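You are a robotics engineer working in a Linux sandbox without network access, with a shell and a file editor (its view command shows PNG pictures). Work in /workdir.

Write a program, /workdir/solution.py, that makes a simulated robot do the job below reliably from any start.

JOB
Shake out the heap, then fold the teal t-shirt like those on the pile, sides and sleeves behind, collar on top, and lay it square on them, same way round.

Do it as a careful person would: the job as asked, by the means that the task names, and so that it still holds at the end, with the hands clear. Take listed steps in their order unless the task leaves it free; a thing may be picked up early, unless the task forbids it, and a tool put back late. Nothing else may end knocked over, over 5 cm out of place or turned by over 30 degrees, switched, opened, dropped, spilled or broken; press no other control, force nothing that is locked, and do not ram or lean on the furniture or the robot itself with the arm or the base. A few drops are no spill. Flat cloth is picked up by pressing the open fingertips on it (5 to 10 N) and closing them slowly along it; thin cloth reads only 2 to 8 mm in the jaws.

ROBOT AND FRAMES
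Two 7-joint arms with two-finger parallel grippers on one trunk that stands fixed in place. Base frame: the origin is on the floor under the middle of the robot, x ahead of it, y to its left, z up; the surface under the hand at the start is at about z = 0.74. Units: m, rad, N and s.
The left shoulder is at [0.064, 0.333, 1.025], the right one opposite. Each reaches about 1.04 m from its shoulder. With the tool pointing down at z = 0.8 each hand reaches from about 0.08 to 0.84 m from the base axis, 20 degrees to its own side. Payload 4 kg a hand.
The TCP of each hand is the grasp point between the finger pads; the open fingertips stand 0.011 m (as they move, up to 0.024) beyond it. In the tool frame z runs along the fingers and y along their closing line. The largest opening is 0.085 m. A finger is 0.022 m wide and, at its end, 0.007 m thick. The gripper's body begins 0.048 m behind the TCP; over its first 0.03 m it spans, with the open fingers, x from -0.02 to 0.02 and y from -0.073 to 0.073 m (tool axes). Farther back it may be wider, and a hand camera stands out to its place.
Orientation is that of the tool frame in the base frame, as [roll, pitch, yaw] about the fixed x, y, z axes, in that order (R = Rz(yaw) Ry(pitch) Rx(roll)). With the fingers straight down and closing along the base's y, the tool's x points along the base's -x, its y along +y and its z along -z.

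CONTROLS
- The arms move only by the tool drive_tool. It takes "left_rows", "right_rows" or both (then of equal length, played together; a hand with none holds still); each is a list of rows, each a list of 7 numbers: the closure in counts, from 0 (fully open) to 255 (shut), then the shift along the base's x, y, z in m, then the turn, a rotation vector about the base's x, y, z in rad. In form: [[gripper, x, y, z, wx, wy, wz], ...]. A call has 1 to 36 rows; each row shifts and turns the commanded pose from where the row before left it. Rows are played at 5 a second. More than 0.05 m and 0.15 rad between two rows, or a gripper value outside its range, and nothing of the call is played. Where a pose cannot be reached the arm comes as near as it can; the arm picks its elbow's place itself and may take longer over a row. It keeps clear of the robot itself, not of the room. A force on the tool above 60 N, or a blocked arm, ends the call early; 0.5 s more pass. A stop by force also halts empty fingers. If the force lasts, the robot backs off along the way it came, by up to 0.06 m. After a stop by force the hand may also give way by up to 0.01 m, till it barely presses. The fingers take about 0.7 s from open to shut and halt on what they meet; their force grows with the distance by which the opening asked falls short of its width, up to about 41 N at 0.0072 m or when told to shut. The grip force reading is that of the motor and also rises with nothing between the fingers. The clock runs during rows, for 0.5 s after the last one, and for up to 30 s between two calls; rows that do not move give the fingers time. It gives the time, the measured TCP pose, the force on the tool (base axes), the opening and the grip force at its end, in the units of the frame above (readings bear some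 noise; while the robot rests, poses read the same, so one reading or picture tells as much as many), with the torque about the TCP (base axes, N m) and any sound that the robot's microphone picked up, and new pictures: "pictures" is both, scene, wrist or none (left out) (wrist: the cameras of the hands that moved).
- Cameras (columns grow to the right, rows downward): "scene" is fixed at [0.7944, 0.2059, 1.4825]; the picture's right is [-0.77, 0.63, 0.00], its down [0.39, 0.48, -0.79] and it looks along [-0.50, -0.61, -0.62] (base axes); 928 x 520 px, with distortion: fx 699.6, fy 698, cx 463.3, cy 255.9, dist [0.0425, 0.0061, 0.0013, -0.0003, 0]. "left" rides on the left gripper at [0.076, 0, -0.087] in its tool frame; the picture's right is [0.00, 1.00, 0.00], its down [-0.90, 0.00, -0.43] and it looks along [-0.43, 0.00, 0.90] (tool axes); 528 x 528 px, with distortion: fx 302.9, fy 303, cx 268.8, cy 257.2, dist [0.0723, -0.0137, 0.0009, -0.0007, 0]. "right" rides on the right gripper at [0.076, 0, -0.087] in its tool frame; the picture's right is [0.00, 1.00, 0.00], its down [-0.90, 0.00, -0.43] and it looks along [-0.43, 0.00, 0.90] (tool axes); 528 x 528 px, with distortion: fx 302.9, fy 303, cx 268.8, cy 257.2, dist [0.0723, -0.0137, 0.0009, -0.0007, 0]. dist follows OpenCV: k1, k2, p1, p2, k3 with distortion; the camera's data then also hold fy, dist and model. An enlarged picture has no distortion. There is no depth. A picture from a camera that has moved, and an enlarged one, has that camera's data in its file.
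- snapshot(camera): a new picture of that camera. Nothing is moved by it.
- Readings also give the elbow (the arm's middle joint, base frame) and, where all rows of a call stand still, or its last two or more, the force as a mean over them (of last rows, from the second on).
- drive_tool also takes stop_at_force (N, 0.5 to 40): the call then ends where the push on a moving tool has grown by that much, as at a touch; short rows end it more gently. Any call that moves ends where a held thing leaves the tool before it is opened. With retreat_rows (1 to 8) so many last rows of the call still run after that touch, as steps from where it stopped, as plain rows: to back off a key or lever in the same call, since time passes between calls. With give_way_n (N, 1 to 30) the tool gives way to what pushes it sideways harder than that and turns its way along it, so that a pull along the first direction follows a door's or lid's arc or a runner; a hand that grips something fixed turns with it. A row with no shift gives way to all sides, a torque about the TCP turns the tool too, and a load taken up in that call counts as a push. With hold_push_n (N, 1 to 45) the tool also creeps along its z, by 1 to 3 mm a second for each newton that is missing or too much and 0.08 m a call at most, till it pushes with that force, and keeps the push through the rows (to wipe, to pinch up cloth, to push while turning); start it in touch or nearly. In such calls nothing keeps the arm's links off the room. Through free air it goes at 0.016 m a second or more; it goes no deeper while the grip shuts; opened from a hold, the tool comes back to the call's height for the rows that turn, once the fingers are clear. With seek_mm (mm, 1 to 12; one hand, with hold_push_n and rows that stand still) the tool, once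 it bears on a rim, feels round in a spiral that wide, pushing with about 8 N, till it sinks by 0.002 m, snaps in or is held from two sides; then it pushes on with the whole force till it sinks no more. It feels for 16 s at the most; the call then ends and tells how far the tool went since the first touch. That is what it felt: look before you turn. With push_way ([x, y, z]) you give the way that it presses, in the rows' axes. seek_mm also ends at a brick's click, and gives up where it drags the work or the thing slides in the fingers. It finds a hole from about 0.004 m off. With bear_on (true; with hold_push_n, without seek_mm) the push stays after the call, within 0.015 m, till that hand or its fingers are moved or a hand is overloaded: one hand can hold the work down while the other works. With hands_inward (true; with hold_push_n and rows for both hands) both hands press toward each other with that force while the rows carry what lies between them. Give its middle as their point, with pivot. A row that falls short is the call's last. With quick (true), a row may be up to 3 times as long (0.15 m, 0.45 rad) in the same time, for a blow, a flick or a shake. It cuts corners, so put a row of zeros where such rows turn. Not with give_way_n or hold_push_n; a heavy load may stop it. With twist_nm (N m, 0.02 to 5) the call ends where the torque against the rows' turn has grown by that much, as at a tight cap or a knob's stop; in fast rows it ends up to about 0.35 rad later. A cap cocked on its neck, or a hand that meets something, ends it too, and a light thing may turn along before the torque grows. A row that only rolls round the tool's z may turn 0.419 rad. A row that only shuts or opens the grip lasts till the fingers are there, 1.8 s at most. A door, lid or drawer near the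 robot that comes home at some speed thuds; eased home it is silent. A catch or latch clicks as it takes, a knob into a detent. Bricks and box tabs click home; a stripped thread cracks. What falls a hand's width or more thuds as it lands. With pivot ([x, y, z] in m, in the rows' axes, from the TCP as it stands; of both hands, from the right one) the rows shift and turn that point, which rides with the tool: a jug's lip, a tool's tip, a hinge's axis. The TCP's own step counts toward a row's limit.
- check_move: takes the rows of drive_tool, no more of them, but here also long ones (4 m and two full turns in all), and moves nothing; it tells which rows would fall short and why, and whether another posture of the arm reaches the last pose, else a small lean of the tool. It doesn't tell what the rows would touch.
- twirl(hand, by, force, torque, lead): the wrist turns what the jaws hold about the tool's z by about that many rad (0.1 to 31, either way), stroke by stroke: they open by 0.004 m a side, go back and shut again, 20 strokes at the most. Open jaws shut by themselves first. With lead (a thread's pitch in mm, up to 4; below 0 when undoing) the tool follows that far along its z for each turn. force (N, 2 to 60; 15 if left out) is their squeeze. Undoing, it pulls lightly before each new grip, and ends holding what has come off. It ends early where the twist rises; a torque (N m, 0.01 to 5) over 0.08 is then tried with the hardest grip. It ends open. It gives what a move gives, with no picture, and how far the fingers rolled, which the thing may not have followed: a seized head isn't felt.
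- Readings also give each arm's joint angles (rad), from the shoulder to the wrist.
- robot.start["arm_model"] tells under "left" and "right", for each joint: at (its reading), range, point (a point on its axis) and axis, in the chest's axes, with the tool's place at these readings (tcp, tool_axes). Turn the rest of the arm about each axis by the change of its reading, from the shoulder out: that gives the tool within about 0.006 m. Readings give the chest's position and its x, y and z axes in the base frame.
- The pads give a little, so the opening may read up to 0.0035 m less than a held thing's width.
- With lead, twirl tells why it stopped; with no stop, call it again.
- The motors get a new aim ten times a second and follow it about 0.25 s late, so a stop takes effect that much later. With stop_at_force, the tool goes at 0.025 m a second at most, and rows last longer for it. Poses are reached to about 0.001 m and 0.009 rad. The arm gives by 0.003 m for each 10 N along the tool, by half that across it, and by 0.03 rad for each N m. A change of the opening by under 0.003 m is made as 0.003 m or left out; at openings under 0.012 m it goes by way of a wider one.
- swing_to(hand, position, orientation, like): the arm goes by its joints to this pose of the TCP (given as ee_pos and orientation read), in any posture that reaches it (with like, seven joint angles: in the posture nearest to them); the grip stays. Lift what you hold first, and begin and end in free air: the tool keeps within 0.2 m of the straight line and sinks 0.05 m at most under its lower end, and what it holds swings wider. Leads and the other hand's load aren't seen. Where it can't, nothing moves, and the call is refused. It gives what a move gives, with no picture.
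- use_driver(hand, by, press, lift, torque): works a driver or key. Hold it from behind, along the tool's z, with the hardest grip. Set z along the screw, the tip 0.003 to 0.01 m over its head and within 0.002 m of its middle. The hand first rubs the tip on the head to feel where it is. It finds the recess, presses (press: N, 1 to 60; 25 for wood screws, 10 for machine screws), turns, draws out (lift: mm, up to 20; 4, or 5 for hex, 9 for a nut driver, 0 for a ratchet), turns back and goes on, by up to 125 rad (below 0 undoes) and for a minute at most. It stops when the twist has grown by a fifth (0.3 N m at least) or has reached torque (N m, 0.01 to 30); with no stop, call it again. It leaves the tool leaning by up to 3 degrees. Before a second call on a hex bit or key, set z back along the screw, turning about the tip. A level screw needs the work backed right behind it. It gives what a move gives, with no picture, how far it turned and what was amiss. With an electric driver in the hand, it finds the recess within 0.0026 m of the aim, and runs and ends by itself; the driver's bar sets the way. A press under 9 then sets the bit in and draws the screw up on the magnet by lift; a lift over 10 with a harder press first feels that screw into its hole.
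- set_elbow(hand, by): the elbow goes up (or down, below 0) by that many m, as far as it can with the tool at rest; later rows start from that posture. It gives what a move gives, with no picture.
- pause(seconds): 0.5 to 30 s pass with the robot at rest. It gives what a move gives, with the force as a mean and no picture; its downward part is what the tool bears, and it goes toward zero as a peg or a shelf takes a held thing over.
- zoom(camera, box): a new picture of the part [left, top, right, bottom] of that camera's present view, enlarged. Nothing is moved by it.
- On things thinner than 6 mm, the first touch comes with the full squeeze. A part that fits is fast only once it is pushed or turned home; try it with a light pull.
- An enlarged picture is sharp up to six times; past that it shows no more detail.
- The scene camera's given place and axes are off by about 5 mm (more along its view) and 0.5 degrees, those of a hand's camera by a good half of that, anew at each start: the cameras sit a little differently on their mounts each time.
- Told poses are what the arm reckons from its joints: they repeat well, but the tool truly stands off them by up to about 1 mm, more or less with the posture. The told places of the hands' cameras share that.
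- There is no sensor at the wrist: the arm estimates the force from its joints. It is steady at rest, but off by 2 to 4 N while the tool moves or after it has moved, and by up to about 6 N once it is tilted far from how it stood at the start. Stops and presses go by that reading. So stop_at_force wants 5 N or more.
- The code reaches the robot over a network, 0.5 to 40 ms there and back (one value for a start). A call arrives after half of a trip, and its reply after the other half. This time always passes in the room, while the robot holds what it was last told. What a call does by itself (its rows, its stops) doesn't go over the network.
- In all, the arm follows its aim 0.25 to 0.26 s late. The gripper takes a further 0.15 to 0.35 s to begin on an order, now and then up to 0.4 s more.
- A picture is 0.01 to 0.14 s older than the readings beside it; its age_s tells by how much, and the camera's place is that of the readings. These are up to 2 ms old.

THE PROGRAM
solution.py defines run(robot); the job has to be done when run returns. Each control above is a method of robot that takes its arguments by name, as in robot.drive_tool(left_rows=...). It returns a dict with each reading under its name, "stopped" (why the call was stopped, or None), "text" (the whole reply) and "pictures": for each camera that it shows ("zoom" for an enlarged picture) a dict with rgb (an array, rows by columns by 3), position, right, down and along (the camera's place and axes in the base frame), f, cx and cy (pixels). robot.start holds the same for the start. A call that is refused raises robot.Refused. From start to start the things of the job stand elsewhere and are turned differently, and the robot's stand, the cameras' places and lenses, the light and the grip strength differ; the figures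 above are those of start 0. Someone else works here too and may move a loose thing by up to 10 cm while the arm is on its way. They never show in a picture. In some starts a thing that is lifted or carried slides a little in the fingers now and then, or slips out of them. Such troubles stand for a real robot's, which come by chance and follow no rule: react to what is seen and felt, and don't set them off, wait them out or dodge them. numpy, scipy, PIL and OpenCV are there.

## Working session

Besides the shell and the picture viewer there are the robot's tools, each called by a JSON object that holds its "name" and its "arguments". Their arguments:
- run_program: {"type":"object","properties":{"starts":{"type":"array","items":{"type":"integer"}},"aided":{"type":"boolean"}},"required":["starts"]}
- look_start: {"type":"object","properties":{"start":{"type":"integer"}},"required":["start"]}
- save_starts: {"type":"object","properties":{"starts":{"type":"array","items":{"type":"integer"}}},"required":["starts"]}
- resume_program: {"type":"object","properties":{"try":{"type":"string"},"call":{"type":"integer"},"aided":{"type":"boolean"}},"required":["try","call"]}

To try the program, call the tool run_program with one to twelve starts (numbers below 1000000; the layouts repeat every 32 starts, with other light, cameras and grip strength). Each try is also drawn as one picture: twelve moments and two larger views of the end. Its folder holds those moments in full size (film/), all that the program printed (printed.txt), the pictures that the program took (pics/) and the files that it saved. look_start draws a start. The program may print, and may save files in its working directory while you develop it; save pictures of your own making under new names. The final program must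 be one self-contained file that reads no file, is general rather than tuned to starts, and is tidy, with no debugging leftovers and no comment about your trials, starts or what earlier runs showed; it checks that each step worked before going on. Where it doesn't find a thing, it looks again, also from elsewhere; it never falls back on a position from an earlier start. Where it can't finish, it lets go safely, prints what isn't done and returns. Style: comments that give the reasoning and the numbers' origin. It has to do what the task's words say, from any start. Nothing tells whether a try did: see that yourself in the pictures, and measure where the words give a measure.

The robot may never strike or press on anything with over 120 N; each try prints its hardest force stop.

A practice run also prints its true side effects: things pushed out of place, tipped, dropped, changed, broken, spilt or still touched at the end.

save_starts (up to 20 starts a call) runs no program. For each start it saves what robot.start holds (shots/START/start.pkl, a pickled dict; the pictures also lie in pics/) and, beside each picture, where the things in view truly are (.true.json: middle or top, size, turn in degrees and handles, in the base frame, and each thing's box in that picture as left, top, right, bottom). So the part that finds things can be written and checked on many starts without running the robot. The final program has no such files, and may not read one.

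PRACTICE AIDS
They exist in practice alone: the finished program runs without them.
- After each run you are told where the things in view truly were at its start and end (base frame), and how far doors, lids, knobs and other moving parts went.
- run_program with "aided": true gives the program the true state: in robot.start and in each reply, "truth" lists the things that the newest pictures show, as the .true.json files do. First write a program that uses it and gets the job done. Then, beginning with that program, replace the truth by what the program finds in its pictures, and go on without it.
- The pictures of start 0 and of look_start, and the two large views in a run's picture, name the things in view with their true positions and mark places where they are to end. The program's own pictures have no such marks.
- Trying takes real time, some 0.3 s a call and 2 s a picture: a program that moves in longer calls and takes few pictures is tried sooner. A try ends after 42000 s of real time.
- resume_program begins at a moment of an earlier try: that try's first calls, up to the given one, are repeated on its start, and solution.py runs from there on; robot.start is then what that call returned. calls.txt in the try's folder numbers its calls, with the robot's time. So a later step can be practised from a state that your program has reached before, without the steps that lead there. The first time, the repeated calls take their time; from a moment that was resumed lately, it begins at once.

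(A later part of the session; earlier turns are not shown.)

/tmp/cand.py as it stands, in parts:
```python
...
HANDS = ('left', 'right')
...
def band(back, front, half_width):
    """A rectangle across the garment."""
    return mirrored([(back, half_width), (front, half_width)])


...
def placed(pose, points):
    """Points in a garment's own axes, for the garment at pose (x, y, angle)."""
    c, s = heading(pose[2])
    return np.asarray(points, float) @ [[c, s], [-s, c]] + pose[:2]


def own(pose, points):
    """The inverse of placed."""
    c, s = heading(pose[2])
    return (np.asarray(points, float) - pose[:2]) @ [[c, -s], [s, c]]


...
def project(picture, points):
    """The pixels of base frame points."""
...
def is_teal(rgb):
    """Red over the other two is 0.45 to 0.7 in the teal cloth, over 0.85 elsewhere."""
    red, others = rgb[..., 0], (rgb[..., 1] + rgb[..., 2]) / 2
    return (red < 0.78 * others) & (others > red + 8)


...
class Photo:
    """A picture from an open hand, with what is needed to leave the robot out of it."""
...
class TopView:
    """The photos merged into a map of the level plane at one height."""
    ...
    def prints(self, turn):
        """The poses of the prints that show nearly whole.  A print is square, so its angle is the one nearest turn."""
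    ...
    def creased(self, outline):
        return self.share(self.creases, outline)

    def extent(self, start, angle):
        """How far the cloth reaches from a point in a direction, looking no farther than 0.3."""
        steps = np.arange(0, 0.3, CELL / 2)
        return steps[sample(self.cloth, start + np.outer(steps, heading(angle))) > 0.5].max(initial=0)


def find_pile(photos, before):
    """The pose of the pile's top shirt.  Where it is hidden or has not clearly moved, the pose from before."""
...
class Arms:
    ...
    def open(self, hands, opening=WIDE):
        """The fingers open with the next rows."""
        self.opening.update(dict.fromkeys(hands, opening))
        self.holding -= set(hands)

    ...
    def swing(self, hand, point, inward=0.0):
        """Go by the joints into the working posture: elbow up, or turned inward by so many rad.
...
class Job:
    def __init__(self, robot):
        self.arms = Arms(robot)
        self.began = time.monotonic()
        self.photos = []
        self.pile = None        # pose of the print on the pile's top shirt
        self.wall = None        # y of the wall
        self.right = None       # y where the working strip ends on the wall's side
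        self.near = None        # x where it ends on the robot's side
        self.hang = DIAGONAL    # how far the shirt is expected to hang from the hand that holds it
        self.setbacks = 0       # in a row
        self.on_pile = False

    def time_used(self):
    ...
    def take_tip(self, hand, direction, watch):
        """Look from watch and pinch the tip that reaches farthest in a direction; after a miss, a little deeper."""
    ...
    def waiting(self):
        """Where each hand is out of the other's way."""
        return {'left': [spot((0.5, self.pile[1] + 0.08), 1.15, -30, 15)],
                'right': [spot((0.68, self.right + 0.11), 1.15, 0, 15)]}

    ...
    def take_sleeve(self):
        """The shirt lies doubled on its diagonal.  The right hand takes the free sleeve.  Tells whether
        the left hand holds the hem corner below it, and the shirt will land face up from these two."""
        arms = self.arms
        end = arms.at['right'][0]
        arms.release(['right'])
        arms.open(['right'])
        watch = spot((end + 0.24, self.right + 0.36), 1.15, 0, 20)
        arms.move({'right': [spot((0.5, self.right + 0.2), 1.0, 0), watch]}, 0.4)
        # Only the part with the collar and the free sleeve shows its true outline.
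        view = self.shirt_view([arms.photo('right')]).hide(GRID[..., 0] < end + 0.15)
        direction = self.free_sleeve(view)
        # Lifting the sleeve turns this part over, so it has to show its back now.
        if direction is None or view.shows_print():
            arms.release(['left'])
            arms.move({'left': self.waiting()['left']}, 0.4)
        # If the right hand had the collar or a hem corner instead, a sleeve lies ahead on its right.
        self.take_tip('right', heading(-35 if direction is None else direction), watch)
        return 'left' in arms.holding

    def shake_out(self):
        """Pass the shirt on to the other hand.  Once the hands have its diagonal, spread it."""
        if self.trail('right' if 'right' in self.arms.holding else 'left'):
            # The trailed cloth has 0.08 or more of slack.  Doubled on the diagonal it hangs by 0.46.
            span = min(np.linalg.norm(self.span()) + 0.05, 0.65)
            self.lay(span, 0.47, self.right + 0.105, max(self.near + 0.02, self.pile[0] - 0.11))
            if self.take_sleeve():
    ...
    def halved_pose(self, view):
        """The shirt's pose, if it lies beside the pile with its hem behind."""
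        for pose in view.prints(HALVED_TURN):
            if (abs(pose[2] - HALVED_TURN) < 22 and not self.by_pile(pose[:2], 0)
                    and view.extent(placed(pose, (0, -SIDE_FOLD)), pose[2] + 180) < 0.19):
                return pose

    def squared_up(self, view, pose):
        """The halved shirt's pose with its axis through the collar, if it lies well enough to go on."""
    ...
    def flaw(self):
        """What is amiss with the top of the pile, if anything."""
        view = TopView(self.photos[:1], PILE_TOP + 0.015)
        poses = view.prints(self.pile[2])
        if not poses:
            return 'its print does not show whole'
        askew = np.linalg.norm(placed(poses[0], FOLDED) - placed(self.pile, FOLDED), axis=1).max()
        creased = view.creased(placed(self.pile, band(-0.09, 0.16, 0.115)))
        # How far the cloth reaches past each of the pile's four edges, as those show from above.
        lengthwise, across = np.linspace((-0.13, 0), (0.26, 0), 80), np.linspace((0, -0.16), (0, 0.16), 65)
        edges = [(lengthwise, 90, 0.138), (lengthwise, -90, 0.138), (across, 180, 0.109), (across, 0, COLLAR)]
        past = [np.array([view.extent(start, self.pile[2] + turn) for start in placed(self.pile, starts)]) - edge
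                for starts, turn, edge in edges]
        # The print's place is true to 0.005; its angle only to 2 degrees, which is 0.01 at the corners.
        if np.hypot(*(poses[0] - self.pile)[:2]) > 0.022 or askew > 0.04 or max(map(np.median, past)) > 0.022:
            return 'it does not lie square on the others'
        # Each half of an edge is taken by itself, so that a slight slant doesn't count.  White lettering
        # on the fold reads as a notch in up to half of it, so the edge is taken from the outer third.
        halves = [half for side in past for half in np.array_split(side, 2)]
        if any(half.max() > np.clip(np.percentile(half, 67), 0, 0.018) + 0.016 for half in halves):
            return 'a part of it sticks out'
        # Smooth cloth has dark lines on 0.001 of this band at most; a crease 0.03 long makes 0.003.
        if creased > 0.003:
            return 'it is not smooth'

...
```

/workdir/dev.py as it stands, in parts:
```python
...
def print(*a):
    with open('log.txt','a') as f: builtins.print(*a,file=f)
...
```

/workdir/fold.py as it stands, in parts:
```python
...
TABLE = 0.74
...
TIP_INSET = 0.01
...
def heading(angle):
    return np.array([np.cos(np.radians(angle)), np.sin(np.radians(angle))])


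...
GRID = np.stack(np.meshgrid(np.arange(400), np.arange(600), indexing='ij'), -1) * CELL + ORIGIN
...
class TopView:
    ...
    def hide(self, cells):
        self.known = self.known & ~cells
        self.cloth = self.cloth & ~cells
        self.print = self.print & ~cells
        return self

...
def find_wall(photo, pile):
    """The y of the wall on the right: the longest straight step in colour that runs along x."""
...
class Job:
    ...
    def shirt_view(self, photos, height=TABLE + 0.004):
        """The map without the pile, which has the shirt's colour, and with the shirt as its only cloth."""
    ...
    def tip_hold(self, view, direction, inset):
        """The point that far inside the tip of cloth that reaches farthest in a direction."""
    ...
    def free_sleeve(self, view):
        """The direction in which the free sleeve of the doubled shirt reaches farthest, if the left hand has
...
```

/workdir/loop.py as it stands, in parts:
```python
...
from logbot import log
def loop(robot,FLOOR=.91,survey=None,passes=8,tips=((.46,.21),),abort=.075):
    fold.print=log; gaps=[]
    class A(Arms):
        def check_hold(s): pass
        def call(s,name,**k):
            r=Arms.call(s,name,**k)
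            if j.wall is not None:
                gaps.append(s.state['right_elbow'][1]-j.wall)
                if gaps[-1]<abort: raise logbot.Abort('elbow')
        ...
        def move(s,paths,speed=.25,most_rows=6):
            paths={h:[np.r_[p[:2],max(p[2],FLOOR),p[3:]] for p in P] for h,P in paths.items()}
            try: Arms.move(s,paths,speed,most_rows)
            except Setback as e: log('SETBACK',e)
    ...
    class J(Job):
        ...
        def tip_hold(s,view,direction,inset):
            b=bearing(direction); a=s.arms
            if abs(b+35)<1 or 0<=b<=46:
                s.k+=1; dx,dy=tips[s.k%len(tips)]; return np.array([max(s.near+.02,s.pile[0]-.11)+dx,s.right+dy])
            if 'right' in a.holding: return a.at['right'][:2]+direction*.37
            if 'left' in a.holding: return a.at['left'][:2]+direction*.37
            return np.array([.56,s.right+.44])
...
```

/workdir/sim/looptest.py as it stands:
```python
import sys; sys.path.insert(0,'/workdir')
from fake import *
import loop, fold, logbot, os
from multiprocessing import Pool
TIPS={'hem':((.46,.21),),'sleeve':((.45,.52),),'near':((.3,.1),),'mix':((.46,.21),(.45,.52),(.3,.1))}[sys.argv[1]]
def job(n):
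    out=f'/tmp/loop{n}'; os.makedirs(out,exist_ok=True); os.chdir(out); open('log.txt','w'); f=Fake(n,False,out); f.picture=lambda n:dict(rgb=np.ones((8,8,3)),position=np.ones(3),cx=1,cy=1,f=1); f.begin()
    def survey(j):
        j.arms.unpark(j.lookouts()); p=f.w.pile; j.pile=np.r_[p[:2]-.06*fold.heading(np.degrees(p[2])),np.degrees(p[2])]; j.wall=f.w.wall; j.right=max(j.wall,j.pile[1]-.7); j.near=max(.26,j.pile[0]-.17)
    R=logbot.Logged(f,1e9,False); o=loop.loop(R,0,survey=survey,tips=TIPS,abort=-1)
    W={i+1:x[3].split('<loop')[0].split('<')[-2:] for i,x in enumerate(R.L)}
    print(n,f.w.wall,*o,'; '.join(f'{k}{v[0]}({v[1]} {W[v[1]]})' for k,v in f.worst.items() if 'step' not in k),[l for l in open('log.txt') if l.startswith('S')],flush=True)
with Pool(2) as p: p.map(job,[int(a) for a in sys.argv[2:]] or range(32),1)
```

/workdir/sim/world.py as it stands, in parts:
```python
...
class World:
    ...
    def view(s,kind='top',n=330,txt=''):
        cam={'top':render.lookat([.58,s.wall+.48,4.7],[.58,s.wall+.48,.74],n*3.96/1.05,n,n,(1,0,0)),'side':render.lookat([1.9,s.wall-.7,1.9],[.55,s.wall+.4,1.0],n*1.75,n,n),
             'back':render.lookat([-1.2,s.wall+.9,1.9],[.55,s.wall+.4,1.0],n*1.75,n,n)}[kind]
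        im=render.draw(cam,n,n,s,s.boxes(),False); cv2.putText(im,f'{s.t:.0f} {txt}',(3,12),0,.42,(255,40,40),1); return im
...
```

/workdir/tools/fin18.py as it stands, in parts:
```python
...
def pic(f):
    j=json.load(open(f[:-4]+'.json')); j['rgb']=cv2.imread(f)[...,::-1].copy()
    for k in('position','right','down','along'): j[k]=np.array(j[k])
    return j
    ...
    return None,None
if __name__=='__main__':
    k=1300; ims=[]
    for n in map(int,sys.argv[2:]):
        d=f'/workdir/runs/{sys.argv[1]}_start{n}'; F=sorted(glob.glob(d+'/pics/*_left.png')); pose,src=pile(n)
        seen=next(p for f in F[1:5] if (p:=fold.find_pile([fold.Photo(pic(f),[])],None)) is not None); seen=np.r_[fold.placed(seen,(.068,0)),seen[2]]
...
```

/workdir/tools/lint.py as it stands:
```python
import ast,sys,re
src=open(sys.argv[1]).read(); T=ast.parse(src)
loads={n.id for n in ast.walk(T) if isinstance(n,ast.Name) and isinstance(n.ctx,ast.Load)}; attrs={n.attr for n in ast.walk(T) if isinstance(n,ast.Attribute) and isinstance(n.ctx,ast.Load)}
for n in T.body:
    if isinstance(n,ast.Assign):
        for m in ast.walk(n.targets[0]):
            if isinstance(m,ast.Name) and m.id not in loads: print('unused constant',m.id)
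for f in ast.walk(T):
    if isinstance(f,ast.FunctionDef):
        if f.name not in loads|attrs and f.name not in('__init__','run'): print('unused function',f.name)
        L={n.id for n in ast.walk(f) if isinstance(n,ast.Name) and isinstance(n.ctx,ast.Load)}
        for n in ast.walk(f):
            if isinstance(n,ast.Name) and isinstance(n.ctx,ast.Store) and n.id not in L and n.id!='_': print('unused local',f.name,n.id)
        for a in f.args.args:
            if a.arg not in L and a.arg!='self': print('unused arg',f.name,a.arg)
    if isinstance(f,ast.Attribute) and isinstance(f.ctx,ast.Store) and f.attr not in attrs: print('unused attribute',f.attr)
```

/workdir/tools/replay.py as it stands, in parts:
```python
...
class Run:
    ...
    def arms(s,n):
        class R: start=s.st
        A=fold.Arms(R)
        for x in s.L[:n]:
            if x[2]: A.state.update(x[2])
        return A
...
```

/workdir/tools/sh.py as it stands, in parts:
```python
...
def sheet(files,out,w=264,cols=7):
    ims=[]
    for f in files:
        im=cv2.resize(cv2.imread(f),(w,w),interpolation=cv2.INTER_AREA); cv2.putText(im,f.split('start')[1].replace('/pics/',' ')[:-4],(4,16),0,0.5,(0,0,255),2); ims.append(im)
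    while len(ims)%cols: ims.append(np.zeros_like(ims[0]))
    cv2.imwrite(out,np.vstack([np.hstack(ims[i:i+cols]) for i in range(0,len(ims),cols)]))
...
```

```bash
cd /workdir/tools; cat > pairs.py <<'E'
from fin18 import *
C=[(192,112,134),(195,113,136),(206,212,234),(213,116,139),(210,241,263),(208,365,387),(192,266,287),(197,310,332),(200,115,137),(203,111,135),(206,362,382),(210,353,374),(216,185,208),(219,111,134)]
def rect(ph,pose,z,xs,ys,k):
    g=np.stack(np.meshgrid(np.arange(*xs,-1/k),np.arange(*ys,-1/k),indexing='ij'),-1); W=np.dstack([fold.placed(pose,g),np.full(g.shape[:2],z)])
    u,v=fold.project(ph.picture,W); im=cv2.remap(ph.rgb,u,v,cv2.INTER_CUBIC); t=fold.is_teal(im); im=im*(150/np.median(im[t][:,2]))
    return np.clip((im-40)*1.4,0,255).astype(np.uint8)[...,::-1].copy()
def data(n,a,b):
    d=f'/workdir/runs/021_start{n}/pics/'; F=sorted(glob.glob(d+'*_left.png'))
    pile=next(p for f in F[1:5] if (p:=fold.find_pile([fold.Photo(pic(f),[])],None)) is not None)
    A=fold.Photo(pic(d+f'{a:03d}_right.png'),[]); B=fold.Photo(pic(d+f'{b:03d}_left.png'),[]); return pile,A,B
if __name__=='__main__':
  ims=[]
  for n,a,b in C[int(sys.argv[1]):int(sys.argv[2])]:
    pile,A,B=data(n,a,b); j=fold.Job.__new__(fold.Job); j.pile=pile; v=fold.TopView([A],fold.TABLE+.006); p=j.squared_up(v,j.halved_pose(v)); f=-v.extent(fold.placed(p,(0,-fold.SIDE_FOLD)),p[2]+180)
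    print(n,p.round(3),round(f,3),'rel',fold.own(pile,p[:2]).round(3),round(p[2]-pile[2],1))
    im=np.hstack([rect(A,p,.75,(.28,-.18),(.4,-.4),760),rect(B,pile,.8,(.28,-.18),(.19,-.19),760)]); cv2.putText(im,f'{n} {a}',(3,18),0,.6,(0,0,255),2); ims.append(im)
  sheet(ims,2)
E
python pairs.py 0 6; cp ../v/a.png ../v/b.png; python pairs.py 6 14
```

```text
collar [ 0.228 -0.03 ] 0.63
halved at [  0.479  -0.1   -23.257]: fold -0.115 seam 0.279 creased 0.000
192 [  0.479  -0.1   -23.257] -0.115 rel [ 0.143 -0.201] -12.9
collar [ 0.237 -0.01 ] 0.81
halved at [  0.477  -0.047 -24.077]: fold -0.109 seam 0.253 creased 0.030
195 [  0.477  -0.047 -24.077] -0.109 rel [ 0.128 -0.255] -23.2
collar [ 0.236 -0.012] 0.79
halved at [  0.465  -0.128 -22.617]: fold -0.104 seam 0.254 creased 0.021
206 [  0.465  -0.128 -22.617] -0.104 rel [ 0.124 -0.222] -16.1
collar [ 0.233 -0.015] 0.75
halved at [  0.466  -0.104 -23.478]: fold -0.111 seam 0.259 creased 0.018
213 [  0.466  -0.104 -23.478] -0.111 rel [ 0.119 -0.232] -21.9
collar [ 0.233 -0.021] 0.81
halved at [  0.468  -0.123 -26.839]: fold -0.106 seam 0.250 creased 0.000
210 [  0.468  -0.123 -26.839] -0.106 rel [ 0.042 -0.265] -40.4
collar [ 0.243 -0.003] 0.83
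halved at [  0.472  -0.056 -24.399]: fold -0.105 seam 0.246 creased 0.000
208 [  0.472  -0.056 -24.399] -0.105 rel [ 0.076 -0.241] -17.1
collar [ 0.238 -0.006] 0.80
halved at [  0.46   -0.114 -21.118]: fold -0.100 seam 0.258 creased 0.002
192 [  0.46   -0.114 -21.118] -0.1 rel [ 0.127 -0.218] -10.8
collar [ 0.233 -0.002] 0.80
halved at [  0.471  -0.056 -21.978]: fold -0.114 seam 0.249 creased 0.000
197 [  0.471  -0.056 -21.978] -0.114 rel [ 0.061 -0.258] -22.9
collar [ 0.236 -0.011] 0.83
halved at [  0.464  -0.141 -21.641]: fold -0.099 seam 0.254 creased 0.012
200 [  0.464  -0.141 -21.641] -0.099 rel [ 0.1   -0.234] -26.0
collar [ 0.242 -0.003] 0.82
halved at [  0.463  -0.036 -20.81 ]: fold -0.106 seam 0.251 creased 0.000
203 [  0.463  -0.036 -20.81 ] -0.106 rel [ 0.08  -0.238] -27.3
collar [ 0.228 -0.003] 0.70
halved at [  0.461  -0.137 -21.841]: fold -0.106 seam 0.251 creased 0.002
206 [  0.461  -0.137 -21.841] -0.106 rel [ 0.121 -0.231] -15.3
collar [ 0.234 -0.006] 0.83
halved at [  0.461  -0.119 -21.603]: fold -0.101 seam 0.253 creased 0.001
210 [  0.461  -0.119 -21.603] -0.101 rel [ 0.036 -0.259] -35.2
collar [ 0.244 -0.005] 0.80
halved at [  0.467   0.034 -22.116]: fold -0.099 seam 0.239 creased 0.007
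216 [  0.467   0.034 -22.116] -0.099 rel [ 0.118 -0.243] -5.1
collar [0.238 0.005] 0.83
halved at [ 4.640e-01  2.000e-02 -2.009e+01]: fold -0.110 seam 0.242 creased 0.000
219 [ 4.640e-01  2.000e-02 -2.009e+01] -0.11 rel [ 0.125 -0.259] -21.1
```

View /workdir/v/b.png

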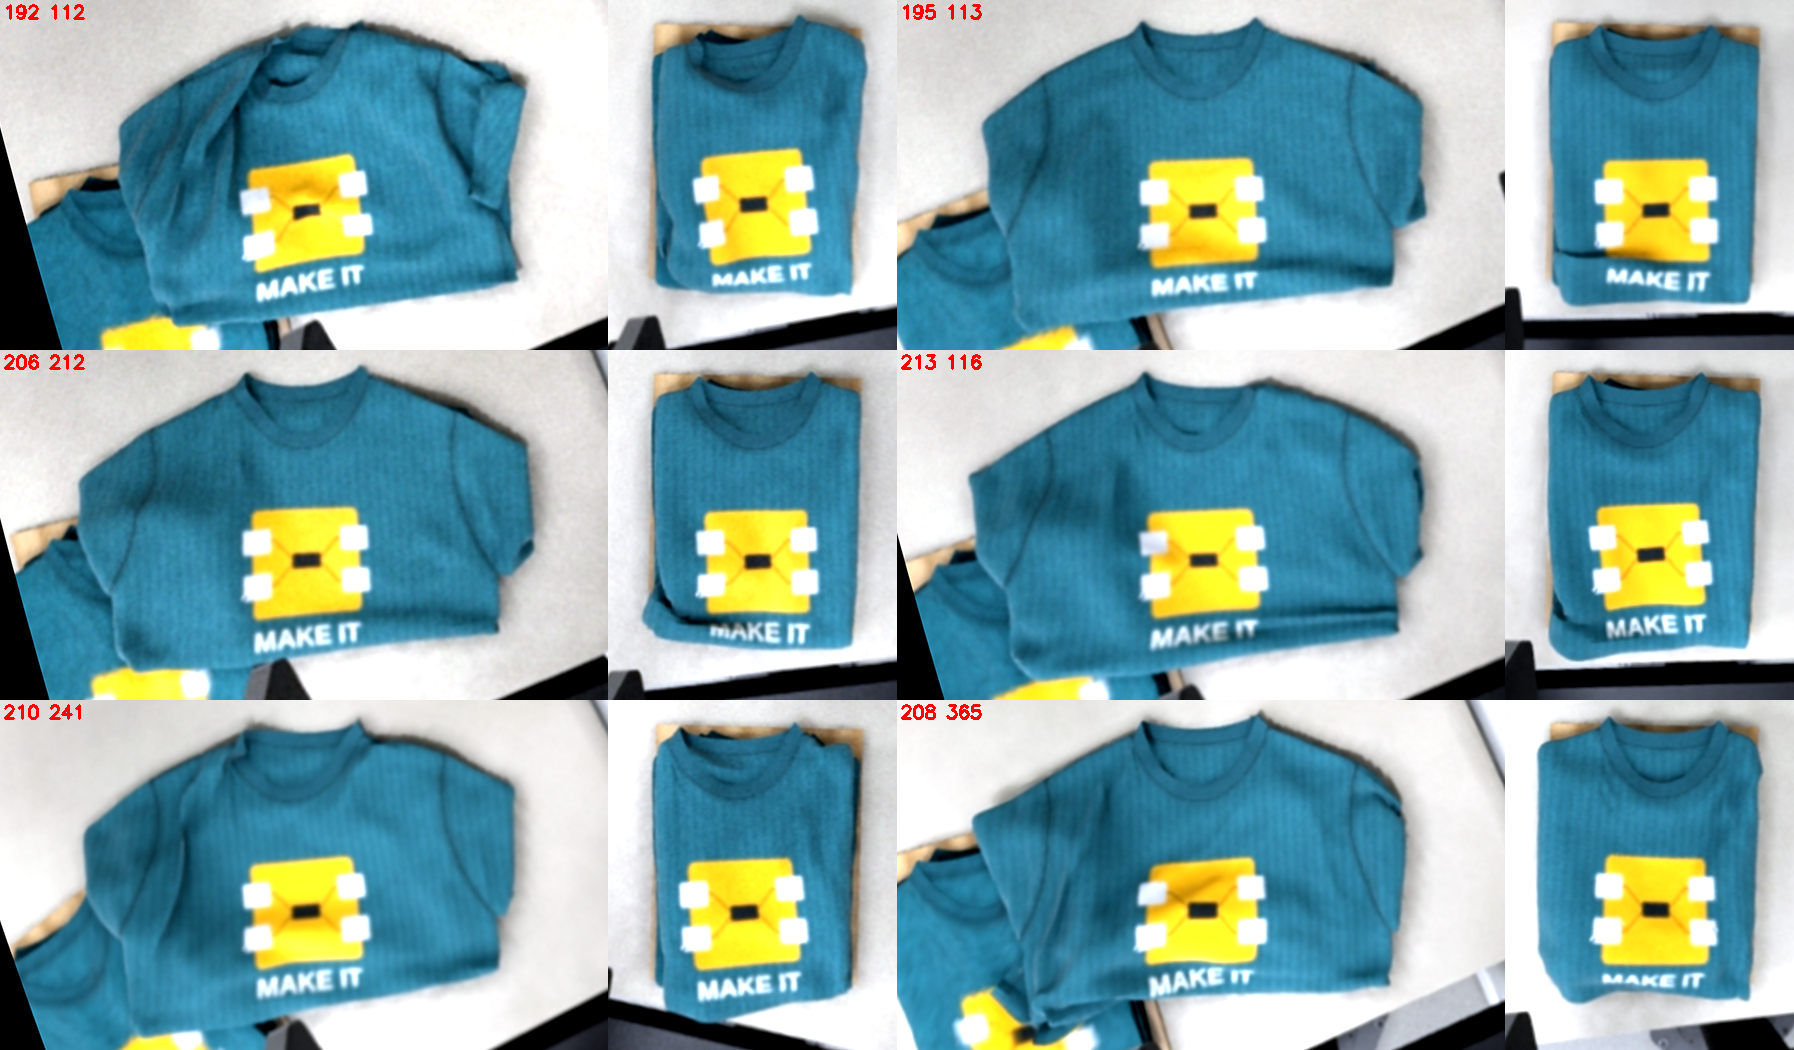

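View /workdir/v/a.png

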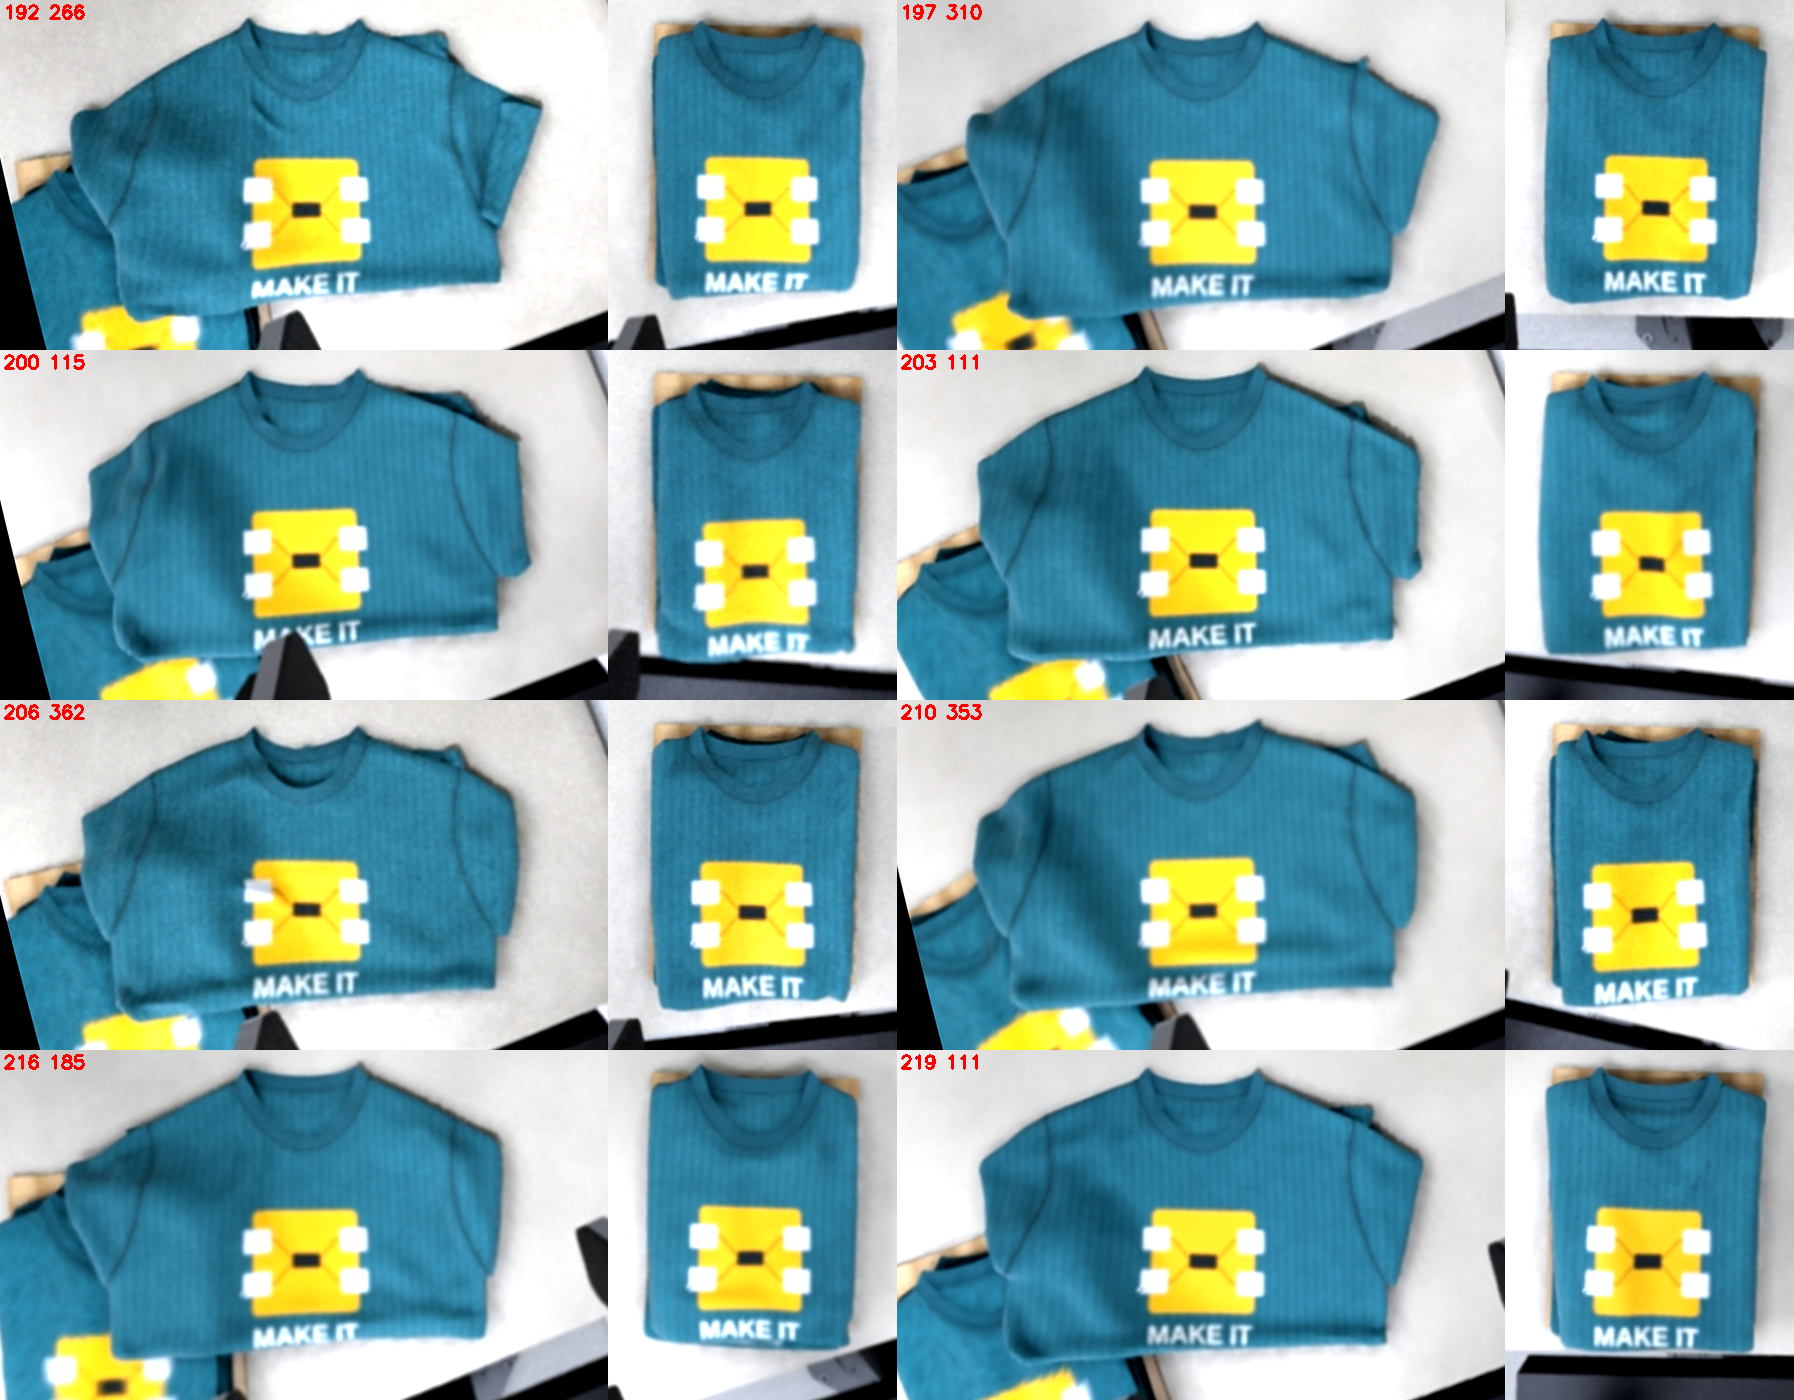

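```bash
cd /workdir; for d in runs/016_* runs/017_* runs/019_*; do echo $(basename $d) $(grep -h "halved at\|on the pile at" $d/log.txt $d/printed.txt 2>/dev/null | sed -E 's/halved at \[ *[^ ]+ +[^ ]+ +([^ ]+) *\]: fold ([^ ]+) seam [^ ]+ creased/H \1 \2/; s/on the pile at.*askew [^ ]+ creased ([^ ]+).*/-> \1 |/' | tr '\n' ' '); done
cd tools; cat > band.py <<'E'
from pairs import *
for n,a,b in C:
    pile,A,B=data(n,a,b); v=fold.TopView([B],fold.PILE_TOP+.015); pr=v.prints(pile[2])[0]
    f=lambda p,*x: round(v.creased(fold.placed(p,fold.band(*x))),4)
    print(n,b,f(pile,-.09,.16,.115),'|',f(pile,-.1,.16,.125),f(pile,-.1,.16,.135),f(pile,-.11,.16,.13),'| print frame',f(pr,-.1,.16,.115),f(pr,-.1,.16,.125),f(pr,-.11,.16,.13))
E
python band.py
```

```text
016_start103
016_start105 H -22.368 -0.101 0.015 -> 0.000 |
016_start106
016_start107
016_start116
016_start120
016_start123
016_start127
016_start96 H -20.33 -0.122 0.000 -> 0.000 |
016_start97 H -21.753 -0.110 0.000 -> 0.000 |
016_start98
016_start99 H -20.686 -0.116 0.000 -> 0.001 |
017_start132
017_start133 H -21.795 -0.107 0.000
017_start134 H -21.956 -0.100 0.002 -> 0.002 |
017_start136 H -21.793 -0.103 0.001 -> 0.002 |
017_start140
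017_start141
017_start142
017_start143 H -19.733 -0.104 0.001 -> 0.000 |
017_start145 H -24.927 -0.106 0.000
017_start147 H -2.4749e+01 -0.111 0.006 -> 0.000 |
017_start149 H -25.261 -0.098 0.019 -> 0.008 |
017_start150 H -21.976 -0.105 0.013 -> 0.008 |
019_start160 H -23.064 -0.095 0.000 -> 0.000 |
192 134 0.0033 | 0.0151 0.0142 0.0142 | print frame 0.0008 0.0066 0.0105
195 136 0.0088 | 0.0086 0.0078 0.0078 | print frame 0.0069 0.0078 0.0077
206 234 0.0114 | 0.0136 0.0144 0.014 | print frame 0.0097 0.0113 0.0117
213 139 0.0015 | 0.0107 0.01 0.012 | print frame 0.0065 0.0072 0.0115
210 263 0.0037 | 0.0035 0.0053 0.0049 | print frame 0.0035 0.0036 0.0034
208 387 0.0 | 0.0001 0.0001 0.0002 | print frame 0.0001 0.0001 0.0001
192 287 0.0 | 0.0003 0.0009 0.0009 | print frame 0.0 0.0007 0.0008
197 332 0.0 | 0.0 0.0 0.0 | print frame 0.0 0.0 0.0
200 137 0.0 | 0.0 0.0 0.0 | print frame 0.0 0.0 0.0
203 135 0.0002 | 0.0001 0.0002 0.0002 | print frame 0.0 0.0 0.0
206 382 0.0 | 0.0 0.0 0.0 | print frame 0.0 0.0 0.0
210 374 0.0007 | 0.0006 0.0021 0.0009 | print frame 0.0006 0.0007 0.0007
216 208 0.0 | 0.0 0.0 0.0 | print frame 0.0 0.0 0.0
219 134 0.0004 | 0.0003 0.0003 0.0003 | print frame 0.0003 0.0003 0.0003
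```

```bash
cd /workdir/tools; cat > other.py <<'E'
from fin18 import *
from fold import *
C=[(208,100),(208,135),(208,169),(208,202),(208,235),(197,61),(197,228),(206,63),(206,278),(216,64),(216,101),(192,180),(210,158),(197,99),(208,268)]
ims=[]
for n,a in C:
    d=f'/workdir/runs/021_start{n}/pics/'; F=sorted(glob.glob(d+'*_left.png')); G=sorted(glob.glob(d+'*_right.png'))
    j=Job.__new__(Job); j.pile=next(p for f in F[1:5] if (p:=find_pile([Photo(pic(f),[])],None)) is not None)
    j.wall=find_wall(Photo(pic(G[1]),[]),j.pile); j.right=max(j.wall,j.pile[1]-.7); j.near=max(.26,j.pile[0]-.17); end=max(j.near+.02,j.pile[0]-.11)
    P=Photo(pic(d+f'{a:03d}_right.png'),[]); v=j.shirt_view([P]).hide(GRID[...,0]<end+.15); r=j.free_sleeve(v); v=j.shirt_view([P],TABLE+.006)
    im=np.clip(P.rgb*1.3,0,255).astype(np.uint8)[...,::-1].copy(); o=[]
    for b,c in((-35,(0,0,255)),(45,(0,255,0)),(60,(255,0,255))):
        xy=j.tip_hold(v,heading(b),TIP_INSET); u,w=project(P.picture,np.r_[xy,TABLE][None]); cv2.circle(im,(int(u[0]),int(w[0])),7,c,2); o.append((xy-[end,j.right+.105]).round(2))
    print(n,a,r,*o); im=cv2.resize(im[:440],None,fx=.7,fy=.7); cv2.putText(im,f'{n} {a} {r}',(3,18),0,.6,(0,0,255),2); ims.append(im)
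sheet(ims,5)
E
python other.py | grep -v "^sleeve\|^free"
```

```text
208 100 None [0.41 0.14] [0.31 0.37] [0.31 0.37]
208 135 None [0.41 0.13] [0.35 0.37] [0.35 0.37]
208 169 None [0.42 0.15] [0.34 0.37] [0.34 0.37]
208 202 None [0.37 0.21] [0.39 0.42] [0.39 0.42]
208 235 None [0.44 0.3 ] [0.39 0.44] [0.39 0.44]
197 61 None [0.32 0.14] [0.39 0.42] [0.39 0.42]
197 228 None [0.29 0.02] [0.37 0.42] [0.37 0.42]
206 63 None [0.24 0.02] [0.39 0.43] [0.37 0.45]
206 278 None [ 0.22 -0.02] [0.41 0.48] [0.41 0.48]
216 64 None [0.33 0.22] [0.31 0.34] [0.31 0.34]
216 101 25 [0.35 0.2 ] [0.41 0.52] [0.41 0.53]
192 180 None [ 0.25 -0.03] [0.41 0.48] [0.41 0.49]
210 158 None [ 0.23 -0.03] [0.4  0.47] [0.4  0.47]
197 99 25 [0.39 0.15] [0.48 0.47] [0.48 0.47]
208 268 25 [0.42 0.16] [0.5  0.49] [0.5  0.49]
```

View /workdir/v/a.png

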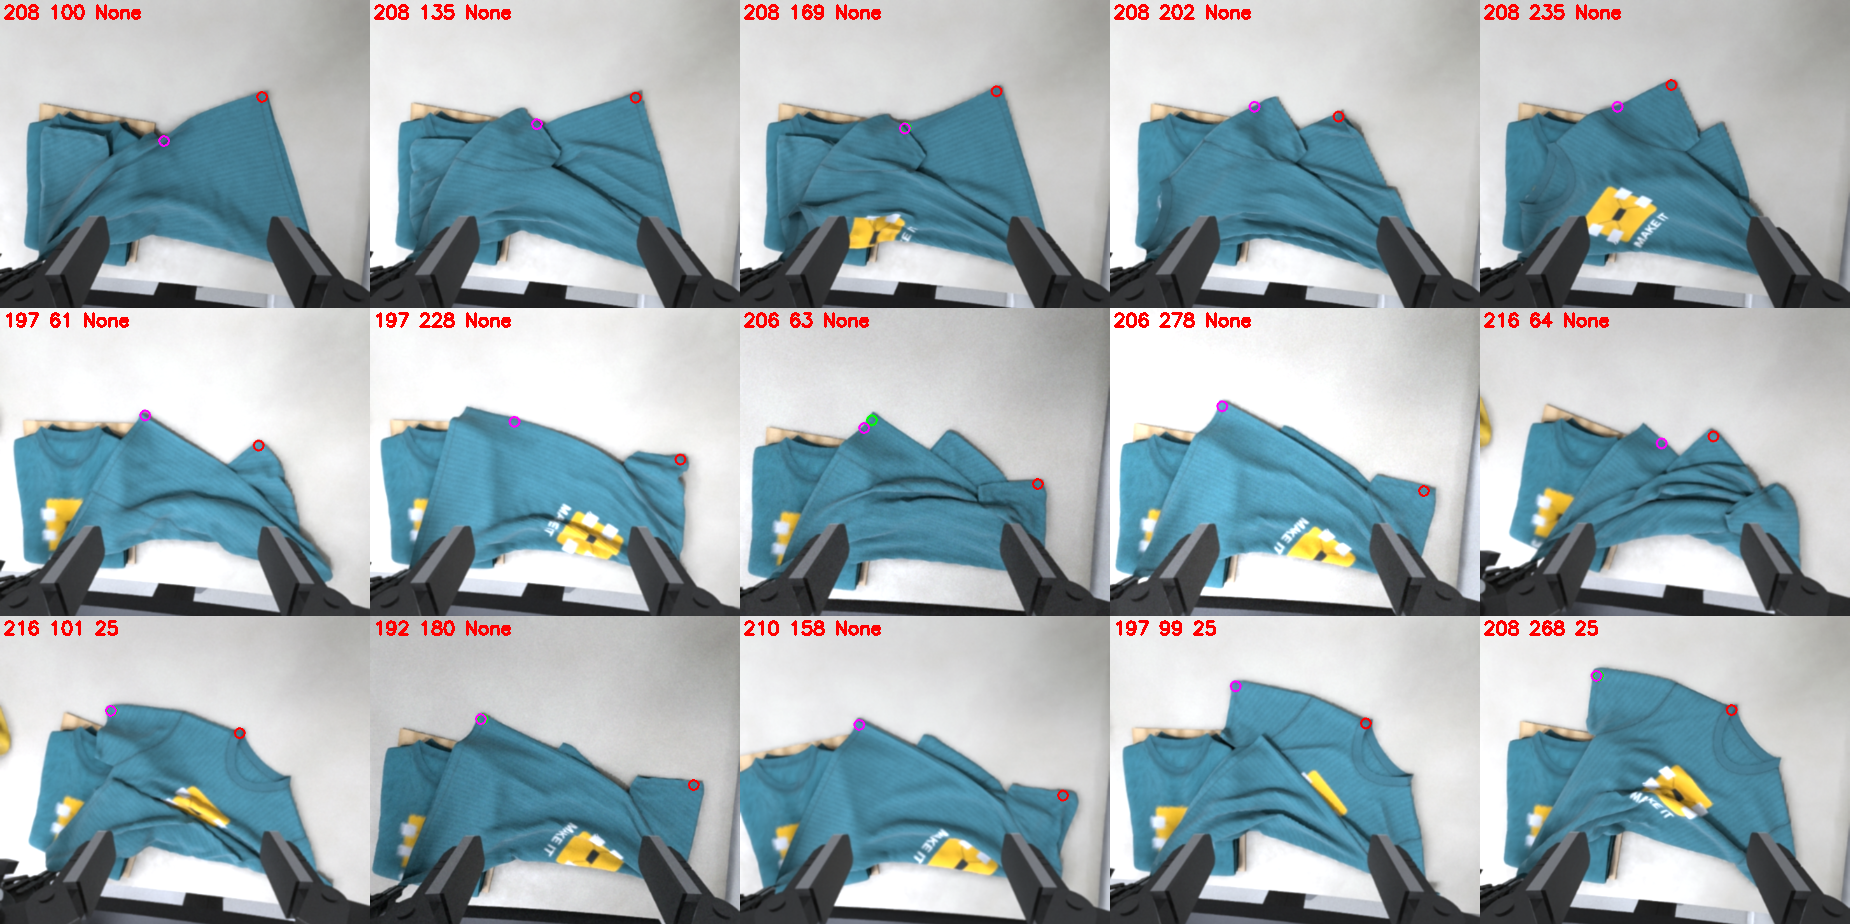

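```bash
cd /workdir; python - <<'E'
s=open('fold.py').read()
def rep(a,b):
    global s
    assert s.count(a)==1,(a,s.count(a)); s=s.replace(a,b)
rep("""            arms.move({'left': self.waiting()['left']}, 0.4)
        # If the right hand had the collar or a hem corner instead, a sleeve lies ahead on its right.
        self.take_tip('right', heading(-35 if direction is None else direction), watch)
""","""            arms.move({'left': self.waiting()['left']}, 0.4)
            # Each pass takes the right elbow about 0.02 nearer to the wall, so the next begins with the elbows up.
            for hand in HANDS:
                arms.swing(hand, arms.at[hand])
        # If the right hand had the collar instead, a sleeve lies ahead on its right.  If it had a hem corner,
        # that tip is the other one and the next pass looks the same; the sleeve then lies ahead on the left.
        self.sleeve_misses = self.sleeve_misses + 1 if direction is None else 0
        if direction is None:
            direction = -35 if self.sleeve_misses % 2 else 45
        self.take_tip('right', heading(direction), watch)
""")
rep("""        self.setbacks = 0       # in a row
""","""        self.setbacks = 0       # in a row
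        self.sleeve_misses = 0  # passes in a row that showed no free sleeve
""")
rep("creased = view.creased(placed(self.pile, band(-0.09, 0.16, 0.115)))","creased = view.creased(placed(poses[0], band(-0.11, 0.16, 0.13)))")
open('fold.py','w').write(s)
E
grep -n "DEV" fold.py | cut -c1-170; grep -v '# DEV' fold.py > /tmp/cand.py; python tools/lint.py /tmp/cand.py; awk 'length>120' /tmp/cand.py; diff /tmp/cand.py v/solution_021.py; cd sim; sed -i "s/if abs(b+35)<1 or 0<=b<=46:/if (abs(b+35)<1 or abs(b-45)<1):/" ../loop.py; timeout 500 python looptest.py mix 16 31 11 25 17 23 1 8; cat ../devrun.py
```

```text
283:        print(f'collar {own(pose, placed(fitted, (NECK[-1][0], 0))).round(3)} {agreement:.2f}')  # DEV
781:        print(f'tip {behind:.3f} behind')  # DEV
832:            print(f'sleeve fit {direction} {pose.round(2)} {agreement:.2f} {(inside & view.cloth).sum() / (inside | view.cloth).sum():.2f}')  # DEV
885:            print(f'spread at {pose.round(3)}: seams {seams.round(3)} body {body:.2f} creased {creased:.3f} sleeve {sleeve:.2f}')  # DEV
906:        print(f'halved at {pose.round(3)}: fold {fold:.3f} seam {seam:.3f} creased {creased:.3f}')  # DEV
991:        print(f'on the pile at {own(self.pile, poses[0][:2]).round(3)} {poses[0][2] - self.pile[2]:.1f}: askew {askew:.3f} creased {creased:.3f} {view.creased(placed(
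566d565
<         self.sleeve_misses = 0  # passes in a row that showed no free sleeve
849,857c848,849
<             # Each pass takes the right elbow about 0.02 nearer to the wall, so the next begins with the elbows up.
<             for hand in HANDS:
<                 arms.swing(hand, arms.at[hand])
<         # If the right hand had the collar instead, a sleeve lies ahead on its right.  If it had a hem corner,
<         # that tip is the other one and the next pass looks the same; the sleeve then lies ahead on the left.
<         self.sleeve_misses = self.sleeve_misses + 1 if direction is None else 0
<         if direction is None:
<             direction = -35 if self.sleeve_misses % 2 else 45
<         self.take_tip('right', heading(direction), watch)
---
>         # If the right hand had the collar or a hem corner instead, a sleeve lies ahead on its right.
>         self.take_tip('right', heading(-35 if direction is None else direction), watch)
980c972
<         creased = view.creased(placed(poses[0], band(-0.11, 0.16, 0.13)))
---
>         creased = view.creased(placed(self.pile, band(-0.09, 0.16, 0.115)))
16 -0.502 0.149/-0.0,-0.2 0.119/-0.1,-0.1 0.127/0.0,-0.1 0.128/-0.0,-0.1 0.130/-0.1,-0.1 0.127/0.0,-0.1 0.128/-0.0,-0.1 0.130/-0.1,-0.1 0.127/0.0,-0.1  []
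31 -0.482 0.167/-0.1,-0.1 0.147/-0.2,-0.0 0.147/-0.1,-0.0 0.147/-0.1,-0.0 0.147/-0.2,-0.0 0.147/-0.1,-0.0 0.147/-0.1,-0.0 0.147/-0.2,-0.0 0.147/-0.1,-0.0  []
11 -0.49 0.142/-0.0,-0.1 0.113/-0.1,-0.1 0.119/0.0,-0.1 0.121/-0.0,-0.1 0.122/-0.1,-0.1 0.119/0.0,-0.1 0.121/-0.0,-0.1 0.122/-0.1,-0.1 0.119/0.0,-0.1 right elbow wall 0.113(28 ['take_sleeve', 'shake_out']) []
25 -0.487 0.159/-0.1,-0.1 0.143/-0.2,-0.1 0.146/-0.0,-0.1 0.148/-0.1,-0.1 0.149/-0.2,-0.1 0.146/-0.0,-0.1 0.148/-0.1,-0.1 0.149/-0.2,-0.1 0.146/-0.0,-0.1  []
17 -0.492 0.162/-0.1,-0.1 0.145/-0.2,-0.1 0.148/-0.0,-0.1 0.151/-0.1,-0.1 0.153/-0.2,-0.1 0.148/-0.0,-0.1 0.151/-0.1,-0.1 0.153/-0.2,-0.1 0.148/-0.0,-0.1  []
23 -0.49 0.161/-0.1,-0.1 0.145/-0.2,-0.1 0.148/-0.0,-0.1 0.150/-0.1,-0.1 0.151/-0.2,-0.1 0.148/-0.0,-0.1 0.150/-0.1,-0.1 0.151/-0.2,-0.1 0.148/-0.0,-0.1  []
1 -0.703 0.301/0.0,-0.2 0.247/-0.1,-0.2 0.255/0.1,-0.2 0.259/0.1,-0.2 0.259/-0.1,-0.2 0.255/0.1,-0.2 0.259/0.1,-0.2 0.259/-0.1,-0.2 0.255/0.1,-0.2  []
8 -0.597 0.211/0.0,-0.2 0.165/-0.1,-0.2 0.173/0.1,-0.2 0.176/0.0,-0.2 0.176/-0.1,-0.2 0.173/0.1,-0.2 0.176/0.0,-0.2 0.176/-0.1,-0.2 0.173/0.1,-0.2  []
"""development only: run fold.py with logging and inspection pictures"""
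import sys; sys.path.insert(0,'/workdir')
import numpy as np, traceback, shutil, time
import fold, logbot
from logbot import log
fold.print=log
def zoom(job,xyz,half=.26):
    pic=job.arms.robot.start['pictures']['scene']; P=np.array(xyz)+half*np.array([[1,1,0],[1,-1,0],[-1,1,0],[-1,-1,0]])*.8
    u,v=fold.project(pic,P); H,W=pic['rgb'].shape[:2]
    box=[int(max(u.min(),0)),int(max(v.min(),0)),int(min(u.max(),W)),int(min(v.max(),H))]
    if box[2]-box[0]>30 and box[3]-box[1]>30:
        try: job.arms.robot.zoom(camera='scene',box=box)
        except job.arms.robot.Refused: pass
def inspect(job):
    a=job.arms; p=job.pile; m=fold.placed(p,(.06,0)); zoom(job,[*m,.8])
    a.move({'left':[fold.spot(m+[-.03,0],1.08,0,15)],'right':[a.facing('right',m+[0,-.42],.98,0)]},.4); a.photo('left')
    a.move({'right':[fold.spot(m+[0,-.33],.92,-90,0)]},.4); a.photo('right')
    a.move({'left':[fold.spot(m+[.27,0],.97,0,0)]},.4); a.photo('left')
    a.move({'left':[fold.spot(m+[0.05,.3],1.0,90,0)]},.4); a.photo('left')
class Again(fold.Job):
    """inspects every finished fold, then folds again whatever the verdict"""
    def flaw(s):
        r=fold.Job.flaw(s); log('FLAW',r)
        if not s.on_pile: return r
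        R=s.arms.robot; R.limit+=200; inspect(s)
        if time.time()-R.t0>R.limit-4500: raise logbot.Abort('no time for another')
        s.look(); return r or 'practice'
    forced=False
    def squared_up(s,view,pose):
        r=fold.Job.squared_up(s,view,pose)
        if not s.forced and int(s.pile[0]*1e4)%6==0: s.forced=True; log('FORCED take_collar; gate said',r); return None
        return r
    total=0
    def time_used(s):
        s.total+=s.setbacks>0
        if s.total>5 and time.time()-s.arms.robot.t0<7000: raise logbot.Abort('too many setbacks')
        return fold.Job.time_used(s)
def run(robot,limit,**const):
    shutil.copy('/workdir/fold.py','fold_used.txt'); log('variant',const)
    for k,v in const.items(): assert hasattr(fold,k); setattr(fold,k,v)
    R=logbot.Logged(robot,limit); job=Again(R)
    try: job.run()
    except (Exception,logbot.Abort): log(traceback.format_exc())
```

```bash
cd /workdir; sed -i 's/direction\*\.37/direction*BEHIND/g; s/^def loop(/import os; BEHIND=float(os.environ.get("BEHIND",.37))\ndef loop(/' loop.py; cd sim; BEHIND=.24 timeout 300 python looptest.py mix 16 31 11 8
```

```text
31 -0.482 0.167/-0.1,-0.1 0.158/-0.2,-0.0 0.161/-0.1,-0.2 0.158/-0.2,-0.1 0.160/-0.1,-0.3 0.157/-0.2,-0.2 0.160/-0.1,-0.4 0.157/-0.2,-0.4 0.160/-0.1,-0.5  []
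16 -0.502 0.149/-0.0,-0.2 0.139/-0.2,-0.1 0.152/-0.0,-0.2 0.139/-0.2,-0.2 0.151/-0.0,-0.3 0.138/-0.2,-0.3 0.151/-0.0,-0.4 0.138/-0.2,-0.4 0.151/-0.0,-0.5  []
11 -0.49 0.142/-0.0,-0.1 0.131/-0.2,-0.1 0.143/-0.0,-0.2 0.131/-0.2,-0.2 0.143/-0.0,-0.3 0.130/-0.2,-0.3 0.142/-0.1,-0.4 0.130/-0.2,-0.4 0.142/-0.1,-0.4  []
8 -0.597 0.211/0.0,-0.2 0.200/-0.1,-0.2 0.220/-0.0,-0.2 0.199/-0.1,-0.2 0.219/-0.0,-0.3 0.198/-0.1,-0.3 0.218/-0.0,-0.4 0.197/-0.2,-0.4 0.216/-0.0,-0.4  []
```

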